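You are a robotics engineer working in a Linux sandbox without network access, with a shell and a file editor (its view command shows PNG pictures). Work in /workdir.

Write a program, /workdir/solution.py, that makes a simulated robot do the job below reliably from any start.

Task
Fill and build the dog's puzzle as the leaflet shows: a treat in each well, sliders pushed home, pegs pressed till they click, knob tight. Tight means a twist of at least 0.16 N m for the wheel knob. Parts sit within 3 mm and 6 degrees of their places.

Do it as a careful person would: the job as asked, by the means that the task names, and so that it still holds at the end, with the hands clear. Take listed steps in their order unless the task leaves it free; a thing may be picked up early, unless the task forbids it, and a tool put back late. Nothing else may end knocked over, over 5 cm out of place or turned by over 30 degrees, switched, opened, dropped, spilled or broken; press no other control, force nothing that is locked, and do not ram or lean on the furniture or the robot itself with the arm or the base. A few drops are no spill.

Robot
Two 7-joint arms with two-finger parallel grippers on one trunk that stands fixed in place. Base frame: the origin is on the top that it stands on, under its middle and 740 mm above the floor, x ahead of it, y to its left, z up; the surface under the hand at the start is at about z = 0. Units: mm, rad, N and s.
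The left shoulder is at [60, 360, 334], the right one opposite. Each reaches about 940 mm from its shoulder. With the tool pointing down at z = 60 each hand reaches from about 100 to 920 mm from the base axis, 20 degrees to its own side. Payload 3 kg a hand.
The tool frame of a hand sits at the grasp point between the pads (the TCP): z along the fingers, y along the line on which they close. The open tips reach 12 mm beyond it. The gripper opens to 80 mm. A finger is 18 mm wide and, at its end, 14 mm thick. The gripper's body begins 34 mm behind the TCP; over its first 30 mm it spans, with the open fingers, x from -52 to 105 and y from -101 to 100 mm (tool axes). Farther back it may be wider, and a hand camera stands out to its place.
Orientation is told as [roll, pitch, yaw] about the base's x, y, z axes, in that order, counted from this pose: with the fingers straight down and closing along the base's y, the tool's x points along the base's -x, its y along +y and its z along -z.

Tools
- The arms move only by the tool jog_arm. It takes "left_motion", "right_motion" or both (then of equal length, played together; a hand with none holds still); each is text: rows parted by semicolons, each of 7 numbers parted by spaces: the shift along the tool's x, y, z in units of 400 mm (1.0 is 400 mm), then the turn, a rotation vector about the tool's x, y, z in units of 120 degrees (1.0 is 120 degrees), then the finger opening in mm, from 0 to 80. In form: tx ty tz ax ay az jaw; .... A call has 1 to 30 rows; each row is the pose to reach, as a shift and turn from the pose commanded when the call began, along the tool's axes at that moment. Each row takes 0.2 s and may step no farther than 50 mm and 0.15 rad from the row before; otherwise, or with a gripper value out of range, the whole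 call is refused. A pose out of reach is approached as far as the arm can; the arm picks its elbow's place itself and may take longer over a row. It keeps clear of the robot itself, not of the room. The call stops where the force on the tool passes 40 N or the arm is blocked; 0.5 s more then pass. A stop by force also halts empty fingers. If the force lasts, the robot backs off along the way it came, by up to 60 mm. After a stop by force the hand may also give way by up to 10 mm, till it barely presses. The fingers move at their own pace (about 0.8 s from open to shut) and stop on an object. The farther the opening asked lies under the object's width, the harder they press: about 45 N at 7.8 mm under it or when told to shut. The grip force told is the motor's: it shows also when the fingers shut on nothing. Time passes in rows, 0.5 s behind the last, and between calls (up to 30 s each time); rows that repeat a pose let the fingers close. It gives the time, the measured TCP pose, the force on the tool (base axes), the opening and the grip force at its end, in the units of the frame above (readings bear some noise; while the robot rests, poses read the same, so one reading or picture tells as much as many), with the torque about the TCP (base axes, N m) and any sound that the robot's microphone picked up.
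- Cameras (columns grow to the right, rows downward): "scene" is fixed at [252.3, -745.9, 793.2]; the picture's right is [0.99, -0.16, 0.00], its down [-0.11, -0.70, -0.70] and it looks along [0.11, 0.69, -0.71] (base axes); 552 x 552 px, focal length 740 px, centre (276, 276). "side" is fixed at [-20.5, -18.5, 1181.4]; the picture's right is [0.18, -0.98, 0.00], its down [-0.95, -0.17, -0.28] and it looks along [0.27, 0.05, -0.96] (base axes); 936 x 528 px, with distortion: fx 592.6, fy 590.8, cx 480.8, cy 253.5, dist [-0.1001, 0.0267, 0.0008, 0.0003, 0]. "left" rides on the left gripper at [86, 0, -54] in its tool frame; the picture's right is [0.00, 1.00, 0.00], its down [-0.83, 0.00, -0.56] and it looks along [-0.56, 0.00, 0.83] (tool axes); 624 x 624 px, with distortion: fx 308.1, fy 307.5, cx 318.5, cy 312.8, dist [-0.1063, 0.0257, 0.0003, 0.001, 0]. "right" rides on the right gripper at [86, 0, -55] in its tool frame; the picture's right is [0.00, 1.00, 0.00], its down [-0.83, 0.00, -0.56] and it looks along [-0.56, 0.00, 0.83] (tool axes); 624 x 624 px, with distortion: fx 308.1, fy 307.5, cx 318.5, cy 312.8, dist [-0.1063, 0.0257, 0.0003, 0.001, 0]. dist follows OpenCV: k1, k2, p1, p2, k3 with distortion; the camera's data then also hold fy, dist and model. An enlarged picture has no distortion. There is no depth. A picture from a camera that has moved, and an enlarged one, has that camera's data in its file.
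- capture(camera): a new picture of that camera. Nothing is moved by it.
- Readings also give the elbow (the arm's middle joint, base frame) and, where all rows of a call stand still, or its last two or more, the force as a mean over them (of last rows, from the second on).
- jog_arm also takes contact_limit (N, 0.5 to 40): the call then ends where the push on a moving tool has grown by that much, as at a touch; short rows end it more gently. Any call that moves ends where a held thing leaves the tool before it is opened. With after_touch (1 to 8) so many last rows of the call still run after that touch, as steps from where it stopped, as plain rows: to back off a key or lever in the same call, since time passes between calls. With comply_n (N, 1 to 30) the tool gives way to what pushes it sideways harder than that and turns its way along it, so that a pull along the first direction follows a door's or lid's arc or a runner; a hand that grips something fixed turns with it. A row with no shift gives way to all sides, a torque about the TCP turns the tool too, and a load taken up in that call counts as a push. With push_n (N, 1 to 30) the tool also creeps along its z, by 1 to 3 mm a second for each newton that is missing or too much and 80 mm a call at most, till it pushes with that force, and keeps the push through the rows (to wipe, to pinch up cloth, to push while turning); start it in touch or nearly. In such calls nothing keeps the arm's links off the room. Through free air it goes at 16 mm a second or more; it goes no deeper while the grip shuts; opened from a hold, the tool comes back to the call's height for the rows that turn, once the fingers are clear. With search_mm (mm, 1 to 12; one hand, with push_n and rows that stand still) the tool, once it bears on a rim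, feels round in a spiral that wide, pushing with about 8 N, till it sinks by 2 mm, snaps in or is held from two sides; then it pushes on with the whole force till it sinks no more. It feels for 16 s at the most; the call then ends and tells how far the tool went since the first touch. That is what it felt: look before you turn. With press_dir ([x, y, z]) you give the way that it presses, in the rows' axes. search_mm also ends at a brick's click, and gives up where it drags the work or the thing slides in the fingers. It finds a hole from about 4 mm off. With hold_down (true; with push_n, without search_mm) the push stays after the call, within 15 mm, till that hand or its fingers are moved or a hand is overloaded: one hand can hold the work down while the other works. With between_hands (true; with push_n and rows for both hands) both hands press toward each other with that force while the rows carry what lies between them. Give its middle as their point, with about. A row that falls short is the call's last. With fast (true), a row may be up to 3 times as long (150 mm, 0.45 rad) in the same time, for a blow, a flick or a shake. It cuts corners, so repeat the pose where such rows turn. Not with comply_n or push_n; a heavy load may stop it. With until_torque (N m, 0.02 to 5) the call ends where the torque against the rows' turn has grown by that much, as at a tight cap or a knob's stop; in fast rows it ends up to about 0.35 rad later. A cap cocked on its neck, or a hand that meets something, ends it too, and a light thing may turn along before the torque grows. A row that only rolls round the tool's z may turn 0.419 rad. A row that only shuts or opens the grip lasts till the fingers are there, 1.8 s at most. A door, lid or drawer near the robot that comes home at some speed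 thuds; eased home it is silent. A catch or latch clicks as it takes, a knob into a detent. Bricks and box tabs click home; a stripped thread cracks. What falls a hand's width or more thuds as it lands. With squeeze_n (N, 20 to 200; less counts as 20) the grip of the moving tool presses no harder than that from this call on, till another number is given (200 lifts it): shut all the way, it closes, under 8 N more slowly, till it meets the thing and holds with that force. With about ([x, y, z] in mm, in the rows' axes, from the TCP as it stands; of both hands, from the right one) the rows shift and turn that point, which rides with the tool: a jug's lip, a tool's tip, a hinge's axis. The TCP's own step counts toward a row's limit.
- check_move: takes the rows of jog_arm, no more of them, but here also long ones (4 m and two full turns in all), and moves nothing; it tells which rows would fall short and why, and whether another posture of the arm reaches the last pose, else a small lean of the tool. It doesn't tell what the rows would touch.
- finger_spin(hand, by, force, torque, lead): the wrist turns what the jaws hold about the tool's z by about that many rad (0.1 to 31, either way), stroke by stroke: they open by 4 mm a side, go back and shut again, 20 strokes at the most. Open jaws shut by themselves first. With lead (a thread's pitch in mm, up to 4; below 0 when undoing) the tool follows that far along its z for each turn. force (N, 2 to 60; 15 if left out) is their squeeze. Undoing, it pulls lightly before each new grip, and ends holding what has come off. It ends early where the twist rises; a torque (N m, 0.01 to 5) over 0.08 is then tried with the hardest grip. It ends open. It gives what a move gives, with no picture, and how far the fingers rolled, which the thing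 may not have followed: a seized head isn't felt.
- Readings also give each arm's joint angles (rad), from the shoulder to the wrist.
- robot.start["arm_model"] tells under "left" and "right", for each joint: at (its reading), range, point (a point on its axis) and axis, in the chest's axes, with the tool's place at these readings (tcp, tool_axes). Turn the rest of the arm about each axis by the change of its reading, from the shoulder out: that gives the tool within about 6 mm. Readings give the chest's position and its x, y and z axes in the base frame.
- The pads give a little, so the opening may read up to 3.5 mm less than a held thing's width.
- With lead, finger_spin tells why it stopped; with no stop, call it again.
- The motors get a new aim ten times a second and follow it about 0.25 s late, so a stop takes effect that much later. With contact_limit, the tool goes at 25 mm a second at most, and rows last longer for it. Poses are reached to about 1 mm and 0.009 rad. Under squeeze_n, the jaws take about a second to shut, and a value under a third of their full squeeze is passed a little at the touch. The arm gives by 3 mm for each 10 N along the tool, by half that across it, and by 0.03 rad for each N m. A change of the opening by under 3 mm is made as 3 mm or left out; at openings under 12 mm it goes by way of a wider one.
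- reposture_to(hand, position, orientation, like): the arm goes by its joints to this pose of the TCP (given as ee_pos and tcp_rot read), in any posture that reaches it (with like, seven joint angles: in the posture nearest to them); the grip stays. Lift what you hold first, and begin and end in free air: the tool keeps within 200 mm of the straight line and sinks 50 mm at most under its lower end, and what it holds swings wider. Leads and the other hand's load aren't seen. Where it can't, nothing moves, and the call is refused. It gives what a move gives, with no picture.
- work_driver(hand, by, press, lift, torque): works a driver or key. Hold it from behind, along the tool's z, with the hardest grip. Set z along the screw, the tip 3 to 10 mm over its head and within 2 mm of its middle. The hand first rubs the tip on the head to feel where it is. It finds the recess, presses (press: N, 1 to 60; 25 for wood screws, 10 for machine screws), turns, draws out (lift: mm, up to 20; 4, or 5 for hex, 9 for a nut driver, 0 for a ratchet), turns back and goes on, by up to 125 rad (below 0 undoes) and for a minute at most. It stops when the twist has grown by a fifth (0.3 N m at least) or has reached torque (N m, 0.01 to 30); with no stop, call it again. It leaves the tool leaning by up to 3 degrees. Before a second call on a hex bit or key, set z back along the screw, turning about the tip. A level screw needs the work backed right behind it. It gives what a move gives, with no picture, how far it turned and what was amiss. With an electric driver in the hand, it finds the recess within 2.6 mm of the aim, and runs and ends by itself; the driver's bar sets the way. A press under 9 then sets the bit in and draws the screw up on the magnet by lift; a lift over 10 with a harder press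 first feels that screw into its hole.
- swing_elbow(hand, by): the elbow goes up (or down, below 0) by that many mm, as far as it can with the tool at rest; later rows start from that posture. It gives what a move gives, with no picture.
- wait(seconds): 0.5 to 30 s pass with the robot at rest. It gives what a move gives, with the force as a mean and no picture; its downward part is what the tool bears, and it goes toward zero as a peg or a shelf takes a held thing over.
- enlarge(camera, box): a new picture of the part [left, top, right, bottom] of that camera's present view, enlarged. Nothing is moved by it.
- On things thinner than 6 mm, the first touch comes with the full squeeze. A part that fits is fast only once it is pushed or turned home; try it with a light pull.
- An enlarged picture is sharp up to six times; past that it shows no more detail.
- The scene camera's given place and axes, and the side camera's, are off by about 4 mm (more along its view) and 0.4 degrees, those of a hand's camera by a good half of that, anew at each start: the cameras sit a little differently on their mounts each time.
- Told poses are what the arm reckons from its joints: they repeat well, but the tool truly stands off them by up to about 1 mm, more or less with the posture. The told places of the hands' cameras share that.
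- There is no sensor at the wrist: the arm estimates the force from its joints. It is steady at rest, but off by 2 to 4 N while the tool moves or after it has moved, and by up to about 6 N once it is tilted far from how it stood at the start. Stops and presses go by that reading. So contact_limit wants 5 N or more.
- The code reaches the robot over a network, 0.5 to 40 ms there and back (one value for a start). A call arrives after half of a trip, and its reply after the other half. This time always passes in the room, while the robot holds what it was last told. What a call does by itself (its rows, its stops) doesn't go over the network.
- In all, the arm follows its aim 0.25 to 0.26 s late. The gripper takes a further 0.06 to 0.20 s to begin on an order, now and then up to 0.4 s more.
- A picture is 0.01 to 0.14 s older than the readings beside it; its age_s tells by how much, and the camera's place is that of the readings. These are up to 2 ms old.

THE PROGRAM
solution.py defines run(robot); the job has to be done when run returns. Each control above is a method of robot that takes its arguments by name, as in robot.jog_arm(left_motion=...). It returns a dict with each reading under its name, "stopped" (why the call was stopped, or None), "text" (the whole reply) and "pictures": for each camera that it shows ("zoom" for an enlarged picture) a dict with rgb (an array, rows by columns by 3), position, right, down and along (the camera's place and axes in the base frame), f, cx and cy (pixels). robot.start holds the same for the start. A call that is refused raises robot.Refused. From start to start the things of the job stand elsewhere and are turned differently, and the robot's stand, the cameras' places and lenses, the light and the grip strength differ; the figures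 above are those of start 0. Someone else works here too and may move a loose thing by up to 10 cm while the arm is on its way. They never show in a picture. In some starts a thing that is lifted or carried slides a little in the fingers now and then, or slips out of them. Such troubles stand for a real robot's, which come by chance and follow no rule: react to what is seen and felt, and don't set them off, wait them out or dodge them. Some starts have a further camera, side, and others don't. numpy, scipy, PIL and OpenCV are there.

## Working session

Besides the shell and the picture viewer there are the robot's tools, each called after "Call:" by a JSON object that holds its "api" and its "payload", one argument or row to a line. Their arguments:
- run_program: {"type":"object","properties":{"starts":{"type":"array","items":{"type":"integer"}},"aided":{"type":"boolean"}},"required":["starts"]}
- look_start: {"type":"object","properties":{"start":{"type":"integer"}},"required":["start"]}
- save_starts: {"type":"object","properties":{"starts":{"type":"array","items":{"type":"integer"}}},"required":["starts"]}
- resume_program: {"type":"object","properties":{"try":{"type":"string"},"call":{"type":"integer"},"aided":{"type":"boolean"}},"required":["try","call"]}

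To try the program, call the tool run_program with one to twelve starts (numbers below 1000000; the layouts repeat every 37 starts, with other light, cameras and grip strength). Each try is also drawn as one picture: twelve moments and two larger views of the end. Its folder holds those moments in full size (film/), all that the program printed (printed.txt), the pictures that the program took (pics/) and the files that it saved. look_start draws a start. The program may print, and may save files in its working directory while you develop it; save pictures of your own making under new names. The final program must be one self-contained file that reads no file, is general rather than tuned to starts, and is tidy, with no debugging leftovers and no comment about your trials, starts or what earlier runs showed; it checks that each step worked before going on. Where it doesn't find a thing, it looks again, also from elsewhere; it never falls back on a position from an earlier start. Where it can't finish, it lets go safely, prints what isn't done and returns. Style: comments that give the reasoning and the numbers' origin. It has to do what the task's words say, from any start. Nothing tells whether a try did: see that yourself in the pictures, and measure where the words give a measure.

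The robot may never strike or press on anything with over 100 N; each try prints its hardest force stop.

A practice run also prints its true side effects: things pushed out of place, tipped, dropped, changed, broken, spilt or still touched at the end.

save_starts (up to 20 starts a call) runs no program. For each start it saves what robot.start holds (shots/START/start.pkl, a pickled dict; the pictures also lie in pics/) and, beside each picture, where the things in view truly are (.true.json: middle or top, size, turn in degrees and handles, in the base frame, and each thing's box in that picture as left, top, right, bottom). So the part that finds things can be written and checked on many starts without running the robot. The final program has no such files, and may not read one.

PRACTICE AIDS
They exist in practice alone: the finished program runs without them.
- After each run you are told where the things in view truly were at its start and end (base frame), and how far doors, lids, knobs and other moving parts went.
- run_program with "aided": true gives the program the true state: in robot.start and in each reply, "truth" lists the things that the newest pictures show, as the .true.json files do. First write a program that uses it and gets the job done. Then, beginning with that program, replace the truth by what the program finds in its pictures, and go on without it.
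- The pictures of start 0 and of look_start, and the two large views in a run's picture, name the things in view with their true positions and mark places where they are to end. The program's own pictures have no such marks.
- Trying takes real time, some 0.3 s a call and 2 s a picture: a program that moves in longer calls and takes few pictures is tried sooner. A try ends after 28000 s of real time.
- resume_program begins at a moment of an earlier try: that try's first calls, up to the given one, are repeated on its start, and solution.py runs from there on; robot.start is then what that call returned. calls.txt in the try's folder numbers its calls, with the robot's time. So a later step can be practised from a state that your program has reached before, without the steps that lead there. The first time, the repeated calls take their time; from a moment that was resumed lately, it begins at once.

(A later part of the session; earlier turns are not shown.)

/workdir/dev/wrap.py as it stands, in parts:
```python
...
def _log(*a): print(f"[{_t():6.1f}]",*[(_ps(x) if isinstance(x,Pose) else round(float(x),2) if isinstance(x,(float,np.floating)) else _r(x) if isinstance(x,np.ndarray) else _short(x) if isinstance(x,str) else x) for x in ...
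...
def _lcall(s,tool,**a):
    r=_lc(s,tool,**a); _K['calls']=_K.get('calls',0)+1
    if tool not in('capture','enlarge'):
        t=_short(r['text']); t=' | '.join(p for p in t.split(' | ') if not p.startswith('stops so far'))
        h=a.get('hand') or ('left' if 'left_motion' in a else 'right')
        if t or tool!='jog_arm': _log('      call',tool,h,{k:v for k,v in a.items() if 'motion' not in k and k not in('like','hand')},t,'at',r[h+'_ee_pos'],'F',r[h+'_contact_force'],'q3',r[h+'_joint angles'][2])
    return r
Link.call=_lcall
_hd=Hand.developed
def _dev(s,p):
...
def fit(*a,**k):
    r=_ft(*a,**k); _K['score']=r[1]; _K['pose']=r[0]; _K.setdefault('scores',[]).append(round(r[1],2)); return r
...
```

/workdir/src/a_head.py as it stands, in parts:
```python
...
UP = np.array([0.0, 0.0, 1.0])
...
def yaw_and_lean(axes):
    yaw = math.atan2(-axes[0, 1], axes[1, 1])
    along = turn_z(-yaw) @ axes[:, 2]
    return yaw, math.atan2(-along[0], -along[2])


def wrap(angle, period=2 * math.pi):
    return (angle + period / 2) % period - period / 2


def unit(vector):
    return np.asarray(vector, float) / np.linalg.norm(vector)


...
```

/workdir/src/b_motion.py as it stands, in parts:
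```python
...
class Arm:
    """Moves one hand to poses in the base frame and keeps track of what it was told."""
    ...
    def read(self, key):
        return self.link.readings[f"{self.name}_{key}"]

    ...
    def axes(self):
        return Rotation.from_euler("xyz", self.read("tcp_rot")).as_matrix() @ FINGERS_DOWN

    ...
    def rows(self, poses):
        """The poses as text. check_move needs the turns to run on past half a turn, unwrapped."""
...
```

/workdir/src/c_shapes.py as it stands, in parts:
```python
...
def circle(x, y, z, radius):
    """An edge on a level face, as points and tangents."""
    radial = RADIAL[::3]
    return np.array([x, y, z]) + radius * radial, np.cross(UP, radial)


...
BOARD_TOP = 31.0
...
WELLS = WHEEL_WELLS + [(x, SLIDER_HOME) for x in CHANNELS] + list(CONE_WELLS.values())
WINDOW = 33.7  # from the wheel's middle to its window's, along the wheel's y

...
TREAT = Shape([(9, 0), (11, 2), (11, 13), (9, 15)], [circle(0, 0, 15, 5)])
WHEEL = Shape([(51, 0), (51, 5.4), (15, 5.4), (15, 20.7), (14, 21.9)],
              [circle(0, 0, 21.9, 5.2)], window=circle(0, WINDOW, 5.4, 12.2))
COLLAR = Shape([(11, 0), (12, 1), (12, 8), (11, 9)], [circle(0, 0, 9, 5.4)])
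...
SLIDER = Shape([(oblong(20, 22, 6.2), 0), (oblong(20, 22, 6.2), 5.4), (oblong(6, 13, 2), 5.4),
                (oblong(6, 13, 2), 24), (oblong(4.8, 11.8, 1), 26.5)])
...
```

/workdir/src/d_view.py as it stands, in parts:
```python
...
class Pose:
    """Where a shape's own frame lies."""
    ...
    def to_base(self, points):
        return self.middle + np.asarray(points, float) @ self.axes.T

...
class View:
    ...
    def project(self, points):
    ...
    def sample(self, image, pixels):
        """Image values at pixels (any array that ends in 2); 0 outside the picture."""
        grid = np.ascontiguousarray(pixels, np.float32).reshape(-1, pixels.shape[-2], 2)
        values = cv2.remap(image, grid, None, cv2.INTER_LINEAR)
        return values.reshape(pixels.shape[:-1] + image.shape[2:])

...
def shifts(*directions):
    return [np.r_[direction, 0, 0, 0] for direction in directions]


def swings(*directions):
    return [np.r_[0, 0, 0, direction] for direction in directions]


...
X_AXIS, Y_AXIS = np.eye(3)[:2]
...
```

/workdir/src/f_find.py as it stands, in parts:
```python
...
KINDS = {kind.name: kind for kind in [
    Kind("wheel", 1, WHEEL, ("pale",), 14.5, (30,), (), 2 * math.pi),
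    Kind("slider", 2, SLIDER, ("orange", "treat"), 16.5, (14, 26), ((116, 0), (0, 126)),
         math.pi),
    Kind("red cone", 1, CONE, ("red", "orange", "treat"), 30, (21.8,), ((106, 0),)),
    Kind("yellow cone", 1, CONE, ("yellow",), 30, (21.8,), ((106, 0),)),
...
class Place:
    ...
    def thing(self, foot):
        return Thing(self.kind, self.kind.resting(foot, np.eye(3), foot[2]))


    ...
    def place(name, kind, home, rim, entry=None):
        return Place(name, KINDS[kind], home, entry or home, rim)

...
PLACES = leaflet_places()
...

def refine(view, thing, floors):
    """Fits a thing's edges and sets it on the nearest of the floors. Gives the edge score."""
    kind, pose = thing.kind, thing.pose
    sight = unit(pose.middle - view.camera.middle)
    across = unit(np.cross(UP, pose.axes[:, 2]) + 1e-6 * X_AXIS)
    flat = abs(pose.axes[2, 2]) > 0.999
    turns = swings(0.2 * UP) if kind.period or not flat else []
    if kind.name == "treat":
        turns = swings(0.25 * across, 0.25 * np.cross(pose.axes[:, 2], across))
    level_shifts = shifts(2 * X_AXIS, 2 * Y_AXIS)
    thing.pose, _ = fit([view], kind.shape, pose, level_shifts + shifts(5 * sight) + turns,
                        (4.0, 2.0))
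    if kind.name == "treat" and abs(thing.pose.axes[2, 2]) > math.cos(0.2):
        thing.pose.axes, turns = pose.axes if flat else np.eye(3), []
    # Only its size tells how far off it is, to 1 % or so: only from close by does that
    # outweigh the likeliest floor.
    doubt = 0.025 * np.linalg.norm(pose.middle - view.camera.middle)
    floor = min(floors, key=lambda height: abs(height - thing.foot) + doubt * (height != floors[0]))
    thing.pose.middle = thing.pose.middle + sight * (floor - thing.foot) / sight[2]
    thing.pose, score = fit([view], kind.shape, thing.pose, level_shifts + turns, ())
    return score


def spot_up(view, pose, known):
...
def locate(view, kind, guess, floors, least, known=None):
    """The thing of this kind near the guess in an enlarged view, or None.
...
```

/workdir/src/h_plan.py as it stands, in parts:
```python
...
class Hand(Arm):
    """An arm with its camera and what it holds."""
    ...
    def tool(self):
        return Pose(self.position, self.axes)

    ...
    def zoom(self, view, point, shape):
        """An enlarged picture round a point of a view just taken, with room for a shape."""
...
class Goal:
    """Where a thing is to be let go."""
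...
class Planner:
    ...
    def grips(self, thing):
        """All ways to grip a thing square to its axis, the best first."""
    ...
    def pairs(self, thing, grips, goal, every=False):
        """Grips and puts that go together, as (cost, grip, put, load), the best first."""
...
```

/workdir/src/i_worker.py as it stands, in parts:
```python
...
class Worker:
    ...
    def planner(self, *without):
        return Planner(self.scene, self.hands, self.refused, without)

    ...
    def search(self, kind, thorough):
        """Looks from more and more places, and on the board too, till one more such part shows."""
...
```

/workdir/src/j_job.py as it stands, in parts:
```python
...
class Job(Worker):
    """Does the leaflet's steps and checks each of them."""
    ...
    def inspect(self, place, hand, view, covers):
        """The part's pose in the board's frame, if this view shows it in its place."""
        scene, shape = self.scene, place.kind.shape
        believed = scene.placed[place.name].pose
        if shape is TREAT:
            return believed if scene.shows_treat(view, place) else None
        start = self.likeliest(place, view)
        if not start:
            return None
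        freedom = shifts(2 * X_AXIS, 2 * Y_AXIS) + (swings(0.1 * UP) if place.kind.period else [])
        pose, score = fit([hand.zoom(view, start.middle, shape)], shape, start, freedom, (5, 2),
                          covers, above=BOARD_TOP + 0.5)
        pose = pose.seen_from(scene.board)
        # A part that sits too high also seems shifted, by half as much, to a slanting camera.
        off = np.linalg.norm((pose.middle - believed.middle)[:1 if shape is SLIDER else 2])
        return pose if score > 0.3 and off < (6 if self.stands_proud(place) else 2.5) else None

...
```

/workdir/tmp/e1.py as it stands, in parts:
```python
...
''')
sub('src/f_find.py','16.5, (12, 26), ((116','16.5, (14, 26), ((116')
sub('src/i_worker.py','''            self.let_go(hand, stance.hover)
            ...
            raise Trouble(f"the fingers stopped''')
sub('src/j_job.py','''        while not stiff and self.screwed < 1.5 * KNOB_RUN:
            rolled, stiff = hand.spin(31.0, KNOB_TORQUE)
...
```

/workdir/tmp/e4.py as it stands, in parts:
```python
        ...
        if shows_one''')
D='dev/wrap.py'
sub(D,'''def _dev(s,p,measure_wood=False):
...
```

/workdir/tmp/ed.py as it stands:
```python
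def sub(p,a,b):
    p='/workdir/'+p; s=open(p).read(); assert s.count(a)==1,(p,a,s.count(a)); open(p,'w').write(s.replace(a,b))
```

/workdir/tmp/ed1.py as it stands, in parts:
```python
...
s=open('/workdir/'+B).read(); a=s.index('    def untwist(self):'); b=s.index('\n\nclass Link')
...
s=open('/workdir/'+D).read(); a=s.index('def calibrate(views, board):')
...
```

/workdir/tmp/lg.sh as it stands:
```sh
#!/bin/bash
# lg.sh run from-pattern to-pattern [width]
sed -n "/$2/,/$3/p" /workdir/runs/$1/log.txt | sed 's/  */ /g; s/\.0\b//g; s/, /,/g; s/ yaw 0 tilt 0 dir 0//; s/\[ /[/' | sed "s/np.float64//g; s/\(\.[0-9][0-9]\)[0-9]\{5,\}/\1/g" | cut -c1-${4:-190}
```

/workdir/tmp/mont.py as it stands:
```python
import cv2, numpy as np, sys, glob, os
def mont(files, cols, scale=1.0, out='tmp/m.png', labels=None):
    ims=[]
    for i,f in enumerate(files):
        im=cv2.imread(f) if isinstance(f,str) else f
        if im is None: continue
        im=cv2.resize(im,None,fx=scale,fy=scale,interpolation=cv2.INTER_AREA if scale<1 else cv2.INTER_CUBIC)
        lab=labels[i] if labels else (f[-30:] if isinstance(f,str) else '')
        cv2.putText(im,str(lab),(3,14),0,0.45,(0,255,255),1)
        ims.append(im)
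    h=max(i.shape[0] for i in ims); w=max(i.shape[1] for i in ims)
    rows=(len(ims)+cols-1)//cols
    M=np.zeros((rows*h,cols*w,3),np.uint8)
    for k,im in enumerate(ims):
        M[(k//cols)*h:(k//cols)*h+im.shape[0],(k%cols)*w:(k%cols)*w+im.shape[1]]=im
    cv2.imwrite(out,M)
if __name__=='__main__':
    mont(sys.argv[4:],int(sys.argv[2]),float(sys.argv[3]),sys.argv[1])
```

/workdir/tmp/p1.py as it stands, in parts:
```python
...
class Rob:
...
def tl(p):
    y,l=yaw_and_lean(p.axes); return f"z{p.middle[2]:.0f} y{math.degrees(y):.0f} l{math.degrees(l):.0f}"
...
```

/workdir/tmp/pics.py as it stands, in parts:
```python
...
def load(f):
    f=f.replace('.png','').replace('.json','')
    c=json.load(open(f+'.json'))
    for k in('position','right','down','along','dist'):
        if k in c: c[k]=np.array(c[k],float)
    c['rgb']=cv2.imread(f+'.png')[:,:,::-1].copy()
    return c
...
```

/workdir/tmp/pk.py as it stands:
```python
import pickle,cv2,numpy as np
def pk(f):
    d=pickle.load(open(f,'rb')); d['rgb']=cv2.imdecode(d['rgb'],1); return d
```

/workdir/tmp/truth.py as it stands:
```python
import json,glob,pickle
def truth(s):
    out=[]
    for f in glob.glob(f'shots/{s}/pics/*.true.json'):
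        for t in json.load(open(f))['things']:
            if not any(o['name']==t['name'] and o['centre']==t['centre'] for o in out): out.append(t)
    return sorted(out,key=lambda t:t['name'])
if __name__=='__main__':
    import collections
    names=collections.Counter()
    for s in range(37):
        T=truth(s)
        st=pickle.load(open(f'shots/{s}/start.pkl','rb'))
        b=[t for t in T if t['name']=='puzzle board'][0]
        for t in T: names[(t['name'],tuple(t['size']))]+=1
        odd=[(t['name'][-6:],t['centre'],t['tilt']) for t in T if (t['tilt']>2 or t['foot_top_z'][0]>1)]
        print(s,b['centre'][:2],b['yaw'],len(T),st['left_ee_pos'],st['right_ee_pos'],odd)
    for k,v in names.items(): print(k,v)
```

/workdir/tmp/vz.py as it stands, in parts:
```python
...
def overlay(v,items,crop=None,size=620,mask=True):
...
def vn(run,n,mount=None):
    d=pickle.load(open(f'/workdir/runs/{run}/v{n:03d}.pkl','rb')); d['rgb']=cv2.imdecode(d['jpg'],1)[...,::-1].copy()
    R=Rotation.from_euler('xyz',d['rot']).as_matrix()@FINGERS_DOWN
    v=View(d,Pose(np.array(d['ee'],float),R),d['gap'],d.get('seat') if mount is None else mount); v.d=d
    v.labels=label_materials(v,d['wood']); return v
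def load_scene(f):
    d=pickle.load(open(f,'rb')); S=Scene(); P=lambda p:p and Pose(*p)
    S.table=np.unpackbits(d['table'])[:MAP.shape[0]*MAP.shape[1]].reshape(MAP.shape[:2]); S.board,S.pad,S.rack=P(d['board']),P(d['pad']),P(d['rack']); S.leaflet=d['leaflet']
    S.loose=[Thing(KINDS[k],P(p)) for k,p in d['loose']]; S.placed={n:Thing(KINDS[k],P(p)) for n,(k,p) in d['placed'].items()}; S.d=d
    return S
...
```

```bash
cd /workdir/tmp; cat > e2.py <<'E'
from ed import sub
sub('src/c_shapes.py','WINDOW = 33.7 ','WINDOW = 34.0 ')
sub('src/c_shapes.py','window=circle(0, WINDOW, 5.4, 12.2)','window=circle(0, WINDOW, 5, 12.1)')
sub('src/f_find.py','''def refine(view, thing, floors):''','''def fit_window(view, pose, covers=()):
    """The wheel's turn shows in so few edge points that it is fitted apart from its place."""
    return fit([view], WHEEL, pose, swings(0.1 * UP), (8,), covers)


def refine(view, thing, floors):''')
sub('src/f_find.py','if kind.period or not flat else []','if kind.shape is SLIDER or not flat else []')
sub('src/f_find.py','''level_shifts + turns, ())
    return score''','''level_shifts + turns, ())
    if kind.shape is WHEEL:
        thing.pose, score = fit_window(view, thing.pose)
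    return score''')
sub('src/j_job.py','''        freedom = shifts(2 * X_AXIS, 2 * Y_AXIS) + (swings(0.1 * UP) if place.kind.period else [])
        pose, score = fit([hand.zoom(view, start.middle, shape)], shape, start, freedom, (5, 2),
                          covers, above=BOARD_TOP + 0.5)
''','''        zoom = hand.zoom(view, start.middle, shape)
        freedom = shifts(2 * X_AXIS, 2 * Y_AXIS) + (swings(0.1 * UP) if shape is SLIDER else [])
        pose, score = fit([zoom], shape, start, freedom, (5, 2), covers, above=BOARD_TOP + 0.5)
        if shape is WHEEL:
            pose = fit_window(zoom, pose, covers)[0]
''')
sub('dev/wrap.py','''_hd=Hand.developed''','''def _fs(s,poses):
    picks = np.unique(np.linspace(0, len(poses) - 1, 30).astype(int))
    t=s.link.robot.check_move(**s.rows([poses[k] for k in picks]))['text']
    if 'fall short' in t: _log('      check',s.name,len(picks),t.replace(' (1 is at the shoulder)',''))
    return 'fall short' in t
Arm.falls_short=_fs
_hd=Hand.developed''')
sub('dev/wrap.py',"if t or tool!='jog_arm':","if t or tool!='jog_arm' or r[h+'_contact_force'][2]>8:")
E
python e2.py; cd ..; dev/build.sh dev/wrap.py; cd tmp; cat > m8.py <<'E'
exec(open('/workdir/tmp/vz.py').read())
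import re
for f in sorted(glob.glob('/workdir/runs/02[3-4]_*/log.txt')):
    run=f.split('/')[-2]
    if not os.path.exists(f'/workdir/runs/{run}/loc.pkl'): continue
    L={l[0]:l for l in pickle.load(open(f'/workdir/runs/{run}/loc.pkl','rb'))}
    out=[]
    for line in open(f):
        m=re.search(r'locate v(\d+) wheel .*\[\(\[.*\], (-?[\d.]+), ',line)
        if m and int(m[1]) in L and L[int(m[1])][5]:
            l=L[int(m[1])]; v=vn(run,l[0]); t=locate(v,KINDS['wheel'],l[2],l[3],0.45,l[4] and Pose(*l[4]))
            out.append(t and round(math.degrees(wrap(t.pose.yaw-math.radians(float(m[2])))),1))
    print(run,out)
E
python m8.py; cat p1.py | head -40
```

```text
023_start0 [0.6]
023_start17 [0.5, 0.5, 0.1, 0.2]
023_start24 [-0.1, -0.1]
023_start32 [0.1, 0.4]
024_start0 [0.5, 0.4]
024_start20 [0.2, -0.1, -0.2, -0.1, 0.1, -0.1, 0.4, 0.4, 0.1, -0.1]
024_start5 [0.4, 0.3]
024_start9 [-0.7, -0.8]
from vz import *
class Rob:
    class Refused(Exception): pass
    def __init__(s,n): s.start=pickle.load(open(f'/workdir/shots/{n%37}/start.pkl','rb'))
def tl(p):
    y,l=yaw_and_lean(p.axes); return f"z{p.middle[2]:.0f} y{math.degrees(y):.0f} l{math.degrees(l):.0f}"
def dry(f,n,verbose=True):
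    job=Job(Rob(n)); S=job.scene=load_scene(f); out=[]; T=0; run=f.split('/')[-2]; S.find_fixtures([vn(run,k) for k in (1,2,3)]); print(S.pad and S.pad.middle.round(),S.rack and S.rack.middle.round())
    for place in PLACES:
        t0=time.process_time(); goal=job.goal(place); things=[t for t in S.loose if t.kind is place.kind]; line=''
        if not things: out.append((place.name,'MISSING',0)); S.placed[place.name]=place.thing(place.home); continue
        plans=[job.planner(t).plan(t,goal,True) for t in things]
        thing=things[np.argmin([p.cost if p else math.inf for p in plans])]
        line=f"{thing.pose.middle.round()} t{math.degrees(thing.pose.tilt):.0f}"
        for _ in range(4):
            pl=job.planner(thing).plan(thing,goal) or job.planner(thing).rescue(thing)
            if not pl: line+=' NOPLAN'; break
            if not pl.square: line+=f" PULL w{pl.grip.width:.0f}"
            c,g,stop=pl.cost,pl.grip,pl.stop; P=job.planner(thing); load=Thing(thing.kind,thing.pose.seen_from(g.tool))
            put=min(P.puts(g.hand,load,g.width,stop or goal),key=lambda s:s.cost)
            line+=f" [{c:.1f} {g.hand.name[0]} {tl(g.tool)} c{g.cost:.1f} > {tl(put.tool)} c{put.cost:.1f}{' STOP '+str(stop.foot[:2].round())+(' lying' if stop.tilt else '') if stop else ''}]"
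            if not stop: break
            ax=put.tool.axes@load.pose.axes; S.loose.remove(thing)
            thing=Thing(thing.kind,thing.kind.resting(stop.foot,ax if stop.tilt or not pl.square else turn_z(heading(ax[:,0]) if thing.kind.period else 0),0)); S.loose.append(thing)
        S.loose.remove(thing); S.placed[place.name]=place.thing(place.entry)
        if place.kind.name in('slider','peg'):
            class Stop(Exception): pass
            def rw(choose,look,jaw):
                w=choose(); raise Stop(w and f"{w.hand.name[0]} {tl(w.tool)} c{w.cost:.1f}" or 'NOWAY')
            job.home_in=rw
            try: job.push_home(place,place.thing(place.entry).pose) if place.kind.name=='slider' else job.press_home(place)
            except Stop as e: line+=' then '+str(e)
        S.placed[place.name]=place.thing(place.home); dt=time.process_time()-t0; T+=dt
        out.append((place.name,line,dt))
    return out,T
if __name__=='__main__':
    for run in sys.argv[2:]:
        out,T=dry(f'/workdir/runs/{run}/scene.pkl',int(run.split('start')[1]))
        print('==',run,f'{T:.0f}s',sum(l.count('STOP') for _,l,_ in out),'stops')
        for n,l,dt in out:
```

Call:
{"api": "run_program", "payload": {
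  "starts": [20,1,3,4],
  "aided": true
}}

```text
start 20: the program ran to its end; ended at 763 s after 618 calls; force stops 2, the hardest at 40 N; side effects: none; picture: runs/026_start20/film.png
truly, at the start (base frame, mm): puzzle board middle [315.0, -210.0, 37.0], turned -85.0 degrees; round dog treat middle [390.0, 290.0, 8.0], turned -88.0 degrees; round dog treat middle [176.0, 113.0, 8.0], turned -12.0 degrees; round dog treat middle [287.0, 51.0, 16.0], turned -46.0 degrees; round dog treat middle [272.0, 252.0, 11.0], turned -59.0 degrees; round dog treat middle [382.0, 42.0, 8.0], turned 82.0 degrees; round dog treat middle [344.0, 49.0, 11.0], turned -88.0 degrees; round dog treat middle [87.0, 215.0, 8.0], turned -90.0 degrees; round dog treat middle [332.0, 311.0, 8.0], turned -48.0 degrees; window wheel middle [566.0, 122.0, 11.0], turned 105.0 degrees; wheel collar middle [490.0, -84.0, 5.0], turned 170.0 degrees; puzzle slider middle [464.0, -517.0, 14.0], turned -167.0 degrees; puzzle slider middle [190.0, -582.0, 14.0], turned 76.0 degrees; red cone middle [334.0, -452.0, 21.0], turned -19.0 degrees; yellow cone middle [262.0, -461.0, 21.0], turned 28.0 degrees; blue cone middle [286.0, -577.0, 21.0], turned 110.0 degrees
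truly, at the end (base frame, mm): puzzle board middle [315.0, -209.0, 37.0], turned -85.0 degrees; round dog treat middle [342.0, -233.0, 16.0], turned -179.0 degrees; round dog treat middle [338.0, -180.0, 16.0], turned -63.0 degrees; round dog treat middle [251.0, -215.0, 16.0], turned 177.0 degrees; round dog treat middle [386.0, -203.0, 16.0], turned 82.0 degrees; round dog treat middle [257.0, -268.0, 16.0], turned -148.0 degrees; round dog treat middle [367.0, -87.0, 16.0], turned -94.0 degrees; window wheel middle [355.0, -206.0, 42.0], turned -84.0 degrees; wheel collar middle [354.0, -205.0, 58.0], turned 156.0 degrees; puzzle slider middle [388.0, -322.0, 45.0], turned -85.0 degrees; puzzle slider middle [366.0, -86.0, 45.0], turned -85.0 degrees; red cone middle [246.0, -162.0, 45.0], turned 57.0 degrees; yellow cone middle [251.0, -216.0, 45.0], turned 149.0 degrees; blue cone middle [256.0, -269.0, 45.0], turned -174.0 degrees; wheel knob middle [355.0, -206.0, 72.0], turned -9.0 degrees; stop peg middle [318.0, -327.0, 35.0], turned -30.0 degrees
treat 8: the treat is no longer where it was seen
first peg: the first peg is not home yet
The puzzle is filled and built.
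 t 762.6

start 1: the program ran to its end; ended at 841 s after 1083 calls; force stops 0; side effects: none; picture: runs/026_start1/film.png
truly, at the start (base frame, mm): puzzle board middle [424.0, -146.0, 37.0], turned 93.0 degrees; round dog treat middle [259.0, -33.0, 8.0], turned 102.0 degrees; round dog treat middle [212.0, 256.0, 8.0], turned 18.0 degrees; round dog treat middle [438.0, 69.0, 8.0], turned -86.0 degrees; round dog treat middle [98.0, 88.0, 8.0], turned -178.0 degrees; round dog treat middle [197.0, 76.0, 8.0], turned -42.0 degrees; round dog treat middle [115.0, 215.0, 8.0], turned -63.0 degrees; round dog treat middle [205.0, -127.0, 8.0], turned -42.0 degrees; round dog treat middle [280.0, 195.0, 11.0], turned -96.0 degrees; window wheel middle [526.0, 98.0, 11.0], turned -83.0 degrees; wheel collar middle [585.0, 196.0, 5.0], turned 162.0 degrees; puzzle slider middle [151.0, -170.0, 14.0], turned 84.0 degrees; puzzle slider middle [248.0, -190.0, 14.0], turned -161.0 degrees; red cone middle [261.0, -585.0, 21.0], turned -5.0 degrees; yellow cone middle [411.0, -442.0, 21.0], turned -172.0 degrees; blue cone middle [298.0, -506.0, 21.0], turned -25.0 degrees
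truly, at the end (base frame, mm): 
treat 8: the treat can't be turned the right way
treat 8: the treat can't be turned the right way
treat 8: the treat can't be turned the right way
treat 8: the treat can't be turned the right way
treat 8: the treat can't be turned the right way
treat 8: the treat can't be turned the right way
treat 8: the treat can't be turned the right way
treat 8: the treat can't be turned the right way
treat 8: the treat can't be turned the right way
treat 8: the treat can't be turned the right way
treat 8: the treat can't be turned the right way
treat 8: the treat can't be turned the right way
Not done: treat 8, wheel, collar, knob, first slider, second slider, first peg, second peg, red cone, yellow cone, blue cone
 t 841.4

start 3: the program ran to its end; ended at 637 s after 535 calls; force stops 0; side effects: none; picture: runs/026_start3/film.png
truly, at the start (base frame, mm): puzzle board middle [401.0, -50.0, 37.0], turned -87.0 degrees; round dog treat middle [405.0, 430.0, 8.0], turned 5.0 degrees; round dog treat middle [179.0, 157.0, 8.0], turned 87.0 degrees; round dog treat middle [270.0, 203.0, 8.0], turned 100.0 degrees; round dog treat middle [568.0, 54.0, 8.0], turned -133.0 degrees; round dog treat middle [339.0, 193.0, 16.0], turned -136.0 degrees; round dog treat middle [305.0, 374.0, 16.0], turned 89.0 degrees; round dog treat middle [544.0, 188.0, 8.0], turned -167.0 degrees; round dog treat middle [510.0, 148.0, 8.0], turned 95.0 degrees; window wheel middle [617.0, 315.0, 11.0], turned -101.0 degrees; wheel collar middle [590.0, 192.0, 5.0], turned 90.0 degrees; puzzle slider middle [199.0, -210.0, 14.0], turned -172.0 degrees; puzzle slider middle [340.0, -347.0, 14.0], turned 1.0 degrees; red cone middle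 [571.0, -230.0, 21.0], turned -81.0 degrees; yellow cone middle [185.0, -307.0, 21.0], turned 155.0 degrees; blue cone middle [244.0, -84.0, 21.0], turned 156.0 degrees
truly, at the end (base frame, mm): puzzle board middle [400.0, -49.0, 37.0], turned -87.0 degrees; round dog treat middle [336.0, -53.0, 16.0], turned -68.0 degrees; round dog treat middle [333.0, 1.0, 16.0], turned 47.0 degrees; round dog treat middle [470.0, -163.0, 16.0], turned 42.0 degrees; round dog treat middle [469.0, -45.0, 16.0], turned -151.0 degrees; round dog treat middle [455.0, 73.0, 16.0], turned -167.0 degrees; round dog treat middle [339.0, -107.0, 16.0], turned -136.0 degrees; round dog treat middle [422.0, -21.0, 16.0], turned 162.0 degrees; round dog treat middle [426.0, -75.0, 16.0], turned 110.0 degrees; window wheel middle [440.0, -47.0, 42.0], turned -87.0 degrees; wheel collar middle [439.0, -47.0, 58.0], turned 45.0 degrees; puzzle slider middle [469.0, -164.0, 45.0], turned 94.0 degrees; puzzle slider middle [456.0, 72.0, 45.0], turned 94.0 degrees; red cone middle [333.0, 0.0, 45.0], turned -52.0 degrees; yellow cone middle [336.0, -53.0, 45.0], turned 50.0 degrees; blue cone middle [339.0, -107.0, 45.0], turned -175.0 degrees
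treat 8: the treat stays 1.4 mm above its seat
The puzzle is filled and built.
Felt to go home, but not seen there: wheel
 t 636.7

start 4: the program ran to its end; ended at 664 s after 594 calls; force stops 1, the hardest at 40 N; side effects: none; picture: runs/026_start4/film.png
truly, at the start (base frame, mm): puzzle board middle [388.0, -30.0, 37.0], turned -90.0 degrees; round dog treat middle [137.0, 134.0, 8.0], turned -4.0 degrees; round dog treat middle [246.0, 232.0, 8.0], turned -10.0 degrees; round dog treat middle [191.0, 295.0, 8.0], turned 153.0 degrees; round dog treat middle [287.0, 163.0, 8.0], turned -47.0 degrees; round dog treat middle [369.0, 319.0, 16.0], turned 116.0 degrees; round dog treat middle [176.0, -37.0, 8.0], turned 39.0 degrees; round dog treat middle [543.0, 108.0, 8.0], turned -174.0 degrees; round dog treat middle [537.0, -80.0, 8.0], turned 96.0 degrees; window wheel middle [477.0, 254.0, 11.0], turned 97.0 degrees; wheel collar middle [570.0, 372.0, 5.0], turned -171.0 degrees; puzzle slider middle [288.0, -359.0, 14.0], turned 104.0 degrees; puzzle slider middle [153.0, -249.0, 14.0], turned -17.0 degrees; red cone middle [327.0, -441.0, 21.0], turned -41.0 degrees; yellow cone middle [209.0, -175.0, 21.0], turned 131.0 degrees; blue cone middle [301.0, -289.0, 21.0], turned -62.0 degrees
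truly, at the end (base frame, mm): puzzle board middle [387.0, -29.0, 37.0], turned -90.0 degrees; round dog treat middle [322.0, 24.0, 16.0], turned -18.0 degrees; round dog treat middle [324.0, -29.0, 16.0], turned -40.0 degrees; round dog treat middle [324.0, -83.0, 16.0], turned -145.0 degrees; round dog treat middle [449.0, -147.0, 16.0], turned -92.0 degrees; round dog treat middle [448.0, 88.0, 16.0], turned 86.0 degrees; round dog treat middle [411.0, -3.0, 16.0], turned 70.0 degrees; round dog treat middle [458.0, -28.0, 16.0], turned -157.0 degrees; round dog treat middle [411.0, -56.0, 16.0], turned 128.0 degrees; window wheel middle [427.0, -29.0, 42.0], turned -89.0 degrees; wheel collar middle [427.0, -29.0, 58.0], turned 130.0 degrees; puzzle slider middle [448.0, 90.0, 45.0], turned 90.0 degrees; puzzle slider middle [450.0, -146.0, 45.0], turned 90.0 degrees; red cone middle [323.0, 24.0, 45.0], turned 50.0 degrees; yellow cone middle [324.0, -29.0, 45.0], turned 171.0 degrees; blue cone middle [323.0, -83.0, 45.0], turned -30.0 degrees
treat 7: the treat is no longer where it was seen
second slider: no hand gets a close view
second slider: no hand gets a close view
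second slider: no hand gets a close view
second slider: no hand gets a close view
The puzzle is filled and built.
 t 664.4
```

```bash
cd /workdir; tmp/lg.sh 026_start1 '==== treat 8 attempt 0' '==== treat 8 attempt 2' 210 | grep -v 'board \[' | head -60
```

```text
[144.5] ==== treat 8 attempt 0 call 142
[144.5] plan treat [278.1,194.2,11] yaw 84.5 tilt 91 dir -6 -> ((7.01),'right',([495,234,0.5],0,None)) 0.8s
[148.6] approach right [290.6,192.9,21.2] yaw -6 lean 50 hover 81.15 cost 2.26 ok q [0.6,0.8,0.5,1.7,0.4,1.2,0.8]
[148.6] locate v62 treat [278.1,194.2,11] -> [279.2,195.2,11] yaw 84.1 tilt 90 dir -6 0.9 0.98 [([280,195,11],-96,90)] 0.1s
[148.6] plan treat [279.2,195.2,11] yaw 84.1 tilt 90 dir -6 -> ((6.87),'right',([495,234,0.5],0,None)) 0.8s
[153.1] lower right err [0.5,-0.2,0] F [1.1,-1.3,0.9]
[155.3] grip treat gap 19.8 load [0.7,0,16.3] 
[155.3] set_down
[158.3] approach right [489.9,228.9,24.3] yaw 45 lean -29 hover 84.29 cost 1.11 ok q [0.9,0.8,0,1.8,-0.6,0.1,0.7]
[158.3] load v64 [0.2,-0,15.7] change [-0.5,-0,-0.6] [0,-0,0] score [0.92,0.93,0.93] base [495.4,233.5,69.6] yaw 135 tilt 12 dir 45 [([495,233,69],-100,168)]
[160.8] lower right err [0.3,0.7,-0.1] F [1.4,-0.1,1.6]
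[163.3] locate v66 treat [495.4,234.7,7.5] -> [494.4,233.7,7.5] yaw 0 tilt 180 dir -180 0.92 0.97 [] 0.1s
[163.3] plan treat [494.4,233.7,7.5] yaw 0 tilt 180 dir -180 -> None 0.2s
[165.5] approach right [494.4,233.7,15] yaw 15 lean -0 hover 75 cost 0.15 ok q [0.8,0.9,0.2,1.4,-0.2,0.9,0.8]
[165.5] locate v68 treat [494.4,233.7,7.5] -> [494.3,233.8,7.5] yaw 0 tilt 180 dir 0 0.89 0.98 [] 0.1s
[165.5] plan treat [494.3,233.8,7.5] yaw 0 tilt 180 dir 0 -> None 0.2s
[168.7] lower right err [0.3,0.2,-0.6] F [-0.2,0.5,0.3]
[171] grip treat gap 20.2 load [0.3,-0,6.7] RESCUE
[171] set_down
[171.9] approach right [495.3,234.1,14.7] yaw 15 lean -0 hover 74.7 cost 9.42 ok q [0.8,0.9,0.2,1.3,-0.2,0.9,0.8]
[171.9] load v70 [0.1,-0,6.4] change [-0.2,-0,-0.3] [-0,-0,0] score [0.9,0.91,0.93] base [495.7,234,67.9] yaw 0 tilt 180 dir -75 [([495,234,68],-101,180)]
[174.3] lower right err [0.4,-0.1,0.8] F [1,-0.2,0.6]
[176.1] locate v72 treat [495.4,233.9,7.5] -> [494.8,234,7.5] yaw 0 tilt 180 dir -180 0.89 0.98 [([495,234,8],-101,180)] 0.1s
[176.1] plan treat [494.8,234,7.5] yaw 0 tilt 180 dir -180 -> None 0.2s
[178.1] approach right [494.8,234,15] yaw 15 lean -0 hover 75 cost 0.01 ok q [0.8,0.9,0.2,1.4,-0.2,0.9,0.8]
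[178.1] locate v74 treat [494.8,234,7.5] -> [494.7,233.7,7.5] yaw 0 tilt 180 dir 0 0.89 0.99 [([495,234,8],-101,180)] 0.1s
[178.1] plan treat [494.7,233.7,7.5] yaw 0 tilt 180 dir 0 -> None 0.2s
[181.5] lower right err [-0.2,0.2,-1.6] F [0.2,-1.1,1.3]
[183.9] grip treat gap 20.2 load [-0.4,-0,7.1] RESCUE
[183.9] set_down
[184.8] approach right [494.6,233.9,15.1] yaw 15 lean -0 hover 75.1 cost 9.42 ok q [0.8,0.9,0.2,1.4,-0.2,0.9,0.8]
[184.8] load v76 [-0.6,-0,6.7] change [-0.2,-0,-0.4] [-0,0,0] score [0.92,0.93,0.94] base [494.9,233.8,68] yaw 0 tilt 180 dir 123 [([495,234,68],-101,180)]
[187.2] lower right err [-0.2,0.3,-0] F [1,-1.4,2]
[189.6] locate v78 treat [494.8,234.2,7.5] -> [495.2,234,7.5] yaw 0 tilt 180 dir -180 0.89 0.99 [([495,234,8],-102,180)] 0.1s
[189.6] plan treat [495.2,234,7.5] yaw 0 tilt 180 dir -180 -> None 0.2s
[191.5] approach right [495.2,234,15] yaw 15 lean -0 hover 75 cost 0.01 ok q [0.8,0.9,0.2,1.3,-0.2,0.9,0.8]
[191.5] locate v80 treat [495.2,234,7.5] -> [495.6,234,7.5] yaw 0 tilt 180 dir 0 0.9 0.98 [([495,234,8],-102,180)] 0.1s
[191.5] plan treat [495.6,234,7.5] yaw 0 tilt 180 dir 0 -> None 0.2s
[194.9] lower right err [-0.3,0.6,-0.8] F [0.2,0.6,2]
[197.2] grip treat gap 20.4 load [-0.2,-0,6.8] RESCUE
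[197.2] set_down
[198] approach right [494.8,234,14.8] yaw 15 lean -0 hover 74.8 cost 9.42 ok q [0.8,0.9,0.2,1.3,-0.2,0.9,0.8]
[198] load v82 [-0.4,0,6.5] change [-0.2,0,-0.3] [0,0,-0] score [0.9,0.91,0.93] base [496.1,234.5,69.1] yaw -0 tilt 180 dir 105 [([495,234,69],-102,180)]
[200.6] lower right err [-0.3,-0.5,0.5] F [0.3,-0.2,1.1]
[202.4] locate v84 treat [494.7,233.6,7.5] -> [495.4,233.7,7.5] yaw 0 tilt 180 dir -180 0.89 0.99 [([495,234,8],-102,180)] 0.1s
treat 8: the treat can't be turned the right way
[203.8] ==== treat 8 attempt 1 call 207
[203.8] plan treat [495.4,233.7,7.5] yaw 0 tilt 180 dir -180 -> None 0.2s
[205.6] approach right [495.4,233.7,15] yaw 15 lean -0 hover 75 cost 0.16 ok q [0.8,0.9,0.2,1.4,-0.2,0.9,0.8]
[205.6] locate v86 treat [495.4,233.7,7.5] -> [495.8,233.7,7.5] yaw 0 tilt 180 dir 0 0.9 0.98 [([495,234,8],-102,180)] 0.1s
[205.6] plan treat [495.8,233.7,7.5] yaw 0 tilt 180 dir 0 -> None 0.2s
[208.8] lower right err [0.4,-0.7,-0.2] F [0.3,0.1,1.8]
[211.2] grip treat gap 20.2 load [0.4,0,7.6] RESCUE
[211.2] set_down
[212.1] approach right [495.4,234.1,15.6] yaw 15 lean -0 hover 75.6 cost 9.42 ok q [0.8,0.9,0.2,1.3,-0.2,0.9,0.8]
[212.1] load v88 [0.3,0.1,7.5] change [-0.1,0.1,-0.1] [0,-0,0] score [0.93,0.93,0.95] base [495.1,234.5,68.5] yaw 0 tilt 180 dir -48 [([495,234,68],-102,180)]
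[214.7] lower right err [0.1,-0.1,0] F [-0.8,-0.1,1.7]
[217.1] locate v90 treat [495,233.9,7.5] -> [494.9,233.3,7.5] yaw 0 tilt 180 dir -180 0.89 0.98 [([495,233,8],-102,180)] 0.1s
[217.1] plan treat [494.9,233.3,7.5] yaw 0 tilt 180 dir -180 -> None 0.2s
[219.1] approach right [494.9,233.3,15] yaw 15 lean -0 hover 75 cost 0.01 ok q [0.8,0.9,0.2,1.3,-0.2,0.9,0.8]
```

```bash
cd /workdir; grep -n -E 'check|REFUSED' runs/026_start{20,3}/log.txt | sed 's/  */ /g' | cut -c1-260 | head -20; echo; grep -c REFUSED runs/026_*/log.txt; grep -n -B12 -m1 'no hand gets a close view' runs/026_start4/log.txt | sed 's/  */ /g' | cut -c1-300
```

```text
runs/026_start20/log.txt:245:[ 525.2] check left 7 left hand would fall short: row 3, 4, 5, 6, 7 (row 3: the arm would meet the other arm; short by 50.0 mm and 0.035 rad; another posture of the arm reaches the last pose)
runs/026_start20/log.txt:246:[ 525.2] check left 7 left hand would fall short: row 3, 4, 5, 6, 7 (row 3: the arm would meet the other arm; short by 41.0 mm and 0.035 rad; another posture of the arm reaches the last pose)
runs/026_start20/log.txt:247:[ 525.2] check left 9 left hand would fall short: row 4, 5, 6, 7, 8, 9 (row 4: the arm would meet the other arm; short by 26.0 mm and 0.017 rad; another posture of the arm reaches the last pose)
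runs/026_start3/log.txt:307:[ 590.6] check left 19 left hand would fall short: row 19 (row 19: the arm would meet the robot's body; short by 63.0 mm and 0.0 rad; no clear posture reaches the last pose from here; it does with the tool turned by [-0.227, 0.14, 0
runs/026_start3/log.txt:308:[ 590.6] check left 19 left hand would fall short: row 17, 18, 19 (row 17: the arm would meet the other arm; short by 21.0 mm and 0.052 rad; no clear posture reaches the last pose from here; it does with the tool turned by [-0.227, 
runs/026_start3/log.txt:309:[ 590.6] check left 17 left hand would fall short: row 16, 17 (row 16: the arm would meet the robot's body; short by 9.0 mm and 0.017 rad; no clear posture reaches the last pose from here; it does with the tool turned by [-0.227, 0.
runs/026_start3/log.txt:310:[ 590.6] check left 20 left hand would fall short: row 17, 18, 19, 20 (row 17: the arm would meet the other arm; short by 47.0 mm and 0.122 rad; no clear posture reaches the last pose from here; it does with the tool turned by [-0.2
runs/026_start3/log.txt:311:[ 590.6] check left 17 left hand would fall short: row 16, 17 (row 16: the arm would meet the robot's body; short by 11.0 mm and 0.017 rad; no clear posture reaches the last pose from here; it does with the tool turned by [-0.227, 0
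runs/026_start3/log.txt:312:[ 590.6] check left 19 left hand would fall short: row 18, 19 (row 18: the arm would meet the robot's body; short by 9.0 mm and 0.017 rad; no clear posture reaches the last pose from here; it does with the tool turned by [-0.227, 0.
runs/026_start3/log.txt:313:[ 590.6] approach left [184.8, -305.9, 37.9] yaw -165 lean -15 hover 97.92 cost 2.46 REFUSED q [-0.5, -0.4, -0.4, 2.4, -0.2, 1.1, 0.1]
runs/026_start3/log.txt:315:[ 590.6] check left 17 left hand would fall short: row 16, 17 (row 16: the arm would meet the other arm; short by 12.0 mm and 0.017 rad; no clear posture reaches the last pose from here; it does with the tool turned by [-0.192, 0.19
runs/026_start3/log.txt:316:[ 590.6] check left 18 left hand would fall short: row 16, 17, 18 (row 16: the arm would meet the other arm; short by 32.0 mm and 0.07 rad; no clear posture reaches the last pose from here; it does with the tool turned by [-0.192, 0
runs/026_start3/log.txt:317:[ 590.6] check left 17 left hand would fall short: row 16, 17 (row 16: the arm would meet the other arm; short by 9.0 mm and 0.017 rad; no clear posture reaches the last pose from here; it does with the tool turned by [-0.192, 0.192
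runs/026_start3/log.txt:318:[ 590.6] check left 19 left hand would fall short: row 16, 17, 18, 19 (row 16: the arm would meet the other arm; short by 48.0 mm and 0.105 rad; no clear posture reaches the last pose from here; it does with the tool turned by [-0.1
runs/026_start3/log.txt:319:[ 590.6] check left 17 left hand would fall short: row 16, 17 (row 16: the arm would meet the other arm; short by 11.0 mm and 0.017 rad; no clear posture reaches the last pose from here; it does with the tool turned by [-0.192, 0.19
runs/026_start3/log.txt:320:[ 590.6] check left 17 left hand would fall short: row 16, 17 (row 16: the arm would meet the other arm; short by 11.0 mm and 0.017 rad; no clear posture reaches the last pose from here; it does with the tool turned by [-0.192, 0.19
runs/026_start3/log.txt:321:[ 590.6] approach left [184.4, -305.2, 37.9] yaw -135 lean -15 hover 135.0 cost 2.86 REFUSED q [-0.5, -0.4, -0.4, 2.4, -0.2, 1.1, 0.1]

runs/026_start1/log.txt:0
runs/026_start20/log.txt:0
runs/026_start3/log.txt:2
runs/026_start4/log.txt:7
239-[ 423.3] check left 8 left hand would fall short: row 6, 8 (row 6: the arm would meet the other arm; short by 12.0 mm and 0.017 rad; no clear posture reaches the last pose from here; it does with the tool turned by [-0.227, 0.087, 0.105] rad about the base axes)
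240-[ 423.3] check left 11 left hand would fall short: row 11 (row 11: the arm would meet the robot's body; short by 14.0 mm and 0.0 rad; no clear posture reaches the last pose from here; it does with the tool turned by [-0.227, 0.087, 0.105] rad about the base axes)
241-[ 423.3] check left 10 left hand would fall short: row 7, 8, 9, 10 (row 7: the arm would meet the other arm; short by 37.0 mm and 0.07 rad; no clear posture reaches the last pose from here; it does with the tool turned by [-0.227, 0.087, 0.105] rad about the base axes)
242-[ 423.3] check left 12 left hand would fall short: row 12 (row 12: the arm would meet the robot's body; short by 14.0 mm and 0.0 rad; no clear posture reaches the last pose from here; it does with the tool turned by [-0.227, 0.087, 0.105] rad about the base axes)
243-[ 423.3] check left 15 left hand would fall short: row 15 (row 15: the arm would meet the robot's body; short by 14.0 mm and 0.0 rad; no clear posture reaches the last pose from here; it does with the tool turned by [-0.227, 0.087, 0.105] rad about the base axes)
244-[ 423.3] approach left [151.6, -247.8, 43.4] yaw 30 lean 34 hover 135.0 cost 3.19 REFUSED q [0.3, 0.1, 0.3, 2.6, -0.1, 0.4, 0.7]
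245-[ 423.3] check left 7 left hand would fall short: row 7 (row 7: the arm would meet the robot's body; short by 14.0 mm and 0.0 rad; no clear posture reaches the last pose from here; it does with the tool turned by [-0.244, -0.035, 0.105] rad about the base axes)
246-[ 423.3] check left 8 left hand would fall short: row 8 (row 8: the arm would meet the robot's body; short by 14.0 mm and 0.0 rad; no clear posture reaches the last pose from here; it does with the tool turned by [-0.244, -0.035, 0.105] rad about the base axes)
247-[ 423.3] check left 10 left hand would fall short: row 7, 8, 9, 10 (row 7: the arm would meet the other arm; short by 38.0 mm and 0.105 rad; no clear posture reaches the last pose from here; it does with the tool turned by [-0.244, -0.035, 0.105] rad about the base axes)
248-[ 423.3] approach left [151.6, -247.8, 43.4] yaw 60 lean 34 hover 135.0 cost 3.97 REFUSED q [0.3, 0.1, 0.3, 2.6, -0.1, 0.4, 0.7]
249-[ 423.3] check left 19 left hand would fall short: row 19 (row 19: the arm would meet the robot's body; short by 15.0 mm and 0.0 rad; no clear posture reaches the last pose from here; it does with the tool turned by [-0.262, 0.0, 0.0] rad about the base axes)
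250-[ 423.3] approach left [151.6, -247.8, 43.4] yaw 90 lean 34 hover 103.39 cost 5.17 REFUSED q [0.3, 0.1, 0.3, 2.6, -0.1, 0.4, 0.7]
251:second slider: no hand gets a close view
```

```bash
cd /workdir; grep -E 'locate.*treat.*tilt 9' runs/026_start1/log.txt | sed 's/  */ /g' | cut -c1-200 | head -4; cd tmp; cat > m9.py <<'E'
exec(open('/workdir/tmp/vz.py').read())
run='026_start1'
L=pickle.load(open(f'/workdir/runs/{run}/loc.pkl','rb'))
ims=[]
for l in L:
    if l[1]=='treat' and l[5] and abs(l[5][1][2,2])<0.3:
        v=vn(run,l[0]); p=Pose(*l[5]); print(l[0],'facing',unit(v.camera.middle-p.middle)@p.axes[:,2])
        facing=unit(v.camera.middle-p.middle)@p.axes[:,2]
        rings = p.to_base([circle(0, 0, math.copysign(TREAT.height / 2, facing), radius)[0] for radius in (2.5, 7)])
        print(np.median(v.sample(v.tones, v.project(rings))[..., 0], axis=1))
        ims.append(overlay(v,[(TREAT,p)],1.6,400))
for n in (64,66): ims.append(cv2.resize(vn(run,n).rgb[...,::-1],(400,400)))
cv2.imwrite('o.png',np.hstack(ims))
E
python m9.py
```

```text
[ 10.5] locate v12 treat [276.0, 195.0, 7.5] -> [278.1, 194.2, 11.0] yaw 84.5 tilt 91 dir -6 0.77 0.96 [([280.0, 195.0, 11.0], -96.0, 90)] 0.1s
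[ 148.6] locate v62 treat [278.1, 194.2, 11.0] -> [279.2, 195.2, 11.0] yaw 84.1 tilt 90 dir -6 0.9 0.98 [([280.0, 195.0, 11.0], -96.0, 90)] 0.1s
12 facing 0.1997320669896619
[3.1921692 3.1869402]
62 facing -0.03010148936699263
[4.550725 4.520058]
```

View /workdir/tmp/o.png

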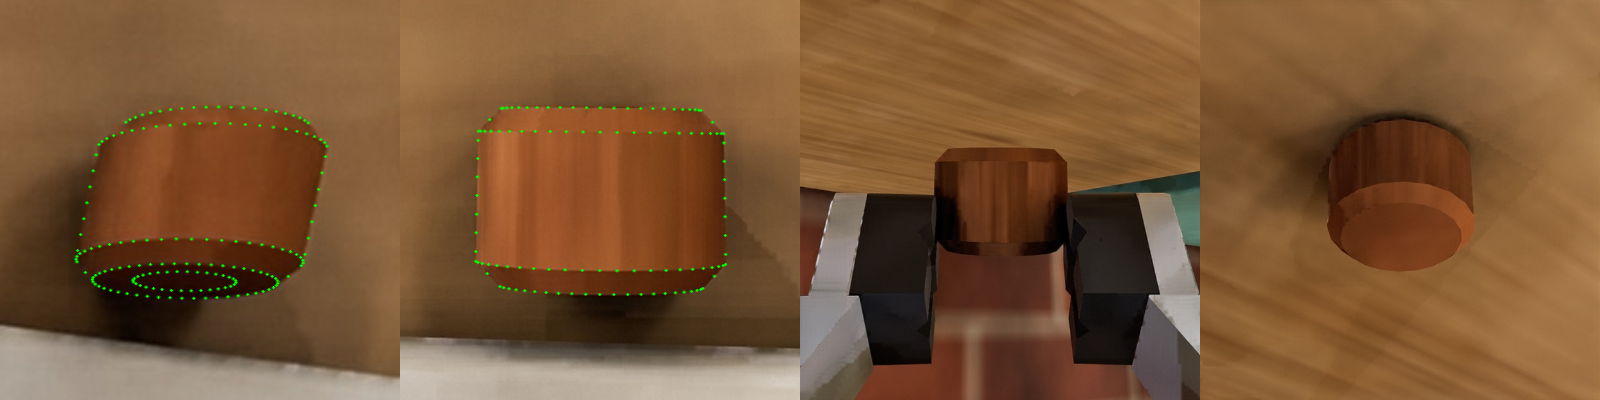

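```bash
cd /workdir/tmp; cat > m10.py <<'E'
from p1 import *
job=Job(Rob(1)); S=job.scene=load_scene('/workdir/runs/026_start1/scene_treat_8.pkl')
thing=[t for t in S.loose if t.kind.name=='treat'][0]; print(thing.pose.middle,thing.pose.tilt)
P=job.planner(thing); G=P.grips(thing)
import collections
print(collections.Counter((round(math.degrees(yaw_and_lean(g.tool.axes)[1])),round(g.tool.middle[2])) for g in G))
goal=job.goal(PLACES[7])
for slop in (0.1,0.2,0.3):
  for slack in (3,6):
    stop=Goal(np.array([495,234,0.5]),tilt=math.pi/2,slack=slack,slop=slop,give=0.1,leans=(-0.5,0.95))
    pr=P.pairs(thing,G,stop,every=True); print(slop,slack,len(pr),[(round(c,1),tl(g.tool),tl(p.tool)) for c,g,p,l in pr[:2]])
print(KINDS['treat'].lying)
E
python m10.py
```

```text
[495.41830938 234.06378567   7.5       ] 3.141592653589793
Counter({(0, 17): 43, (15, 19): 43, (-15, 19): 37, (30, 20): 33, (42, 20): 31, (-28, 20): 27, (50, 22): 17, (55, 19): 11, (50, 20): 9, (55, 21): 7, (50, 21): 5, (-28, 21): 1})
0.1 3 0 []
0.1 6 0 []
0.2 3 820 [(np.float64(2.3), 'z21 y30 l55', 'z18 y-120 l-29'), (np.float64(2.3), 'z21 y30 l55', 'z18 y-135 l-29')]
0.2 6 820 [(np.float64(2.3), 'z21 y30 l55', 'z18 y-120 l-29'), (np.float64(2.3), 'z21 y30 l55', 'z18 y-135 l-29')]
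0.3 3 820 [(np.float64(2.3), 'z21 y30 l55', 'z18 y-120 l-29'), (np.float64(2.3), 'z21 y30 l55', 'z18 y-135 l-29')]
0.3 6 820 [(np.float64(2.3), 'z21 y30 l55', 'z18 y-120 l-29'), (np.float64(2.3), 'z21 y30 l55', 'z18 y-135 l-29')]
1.5707963267948966
```

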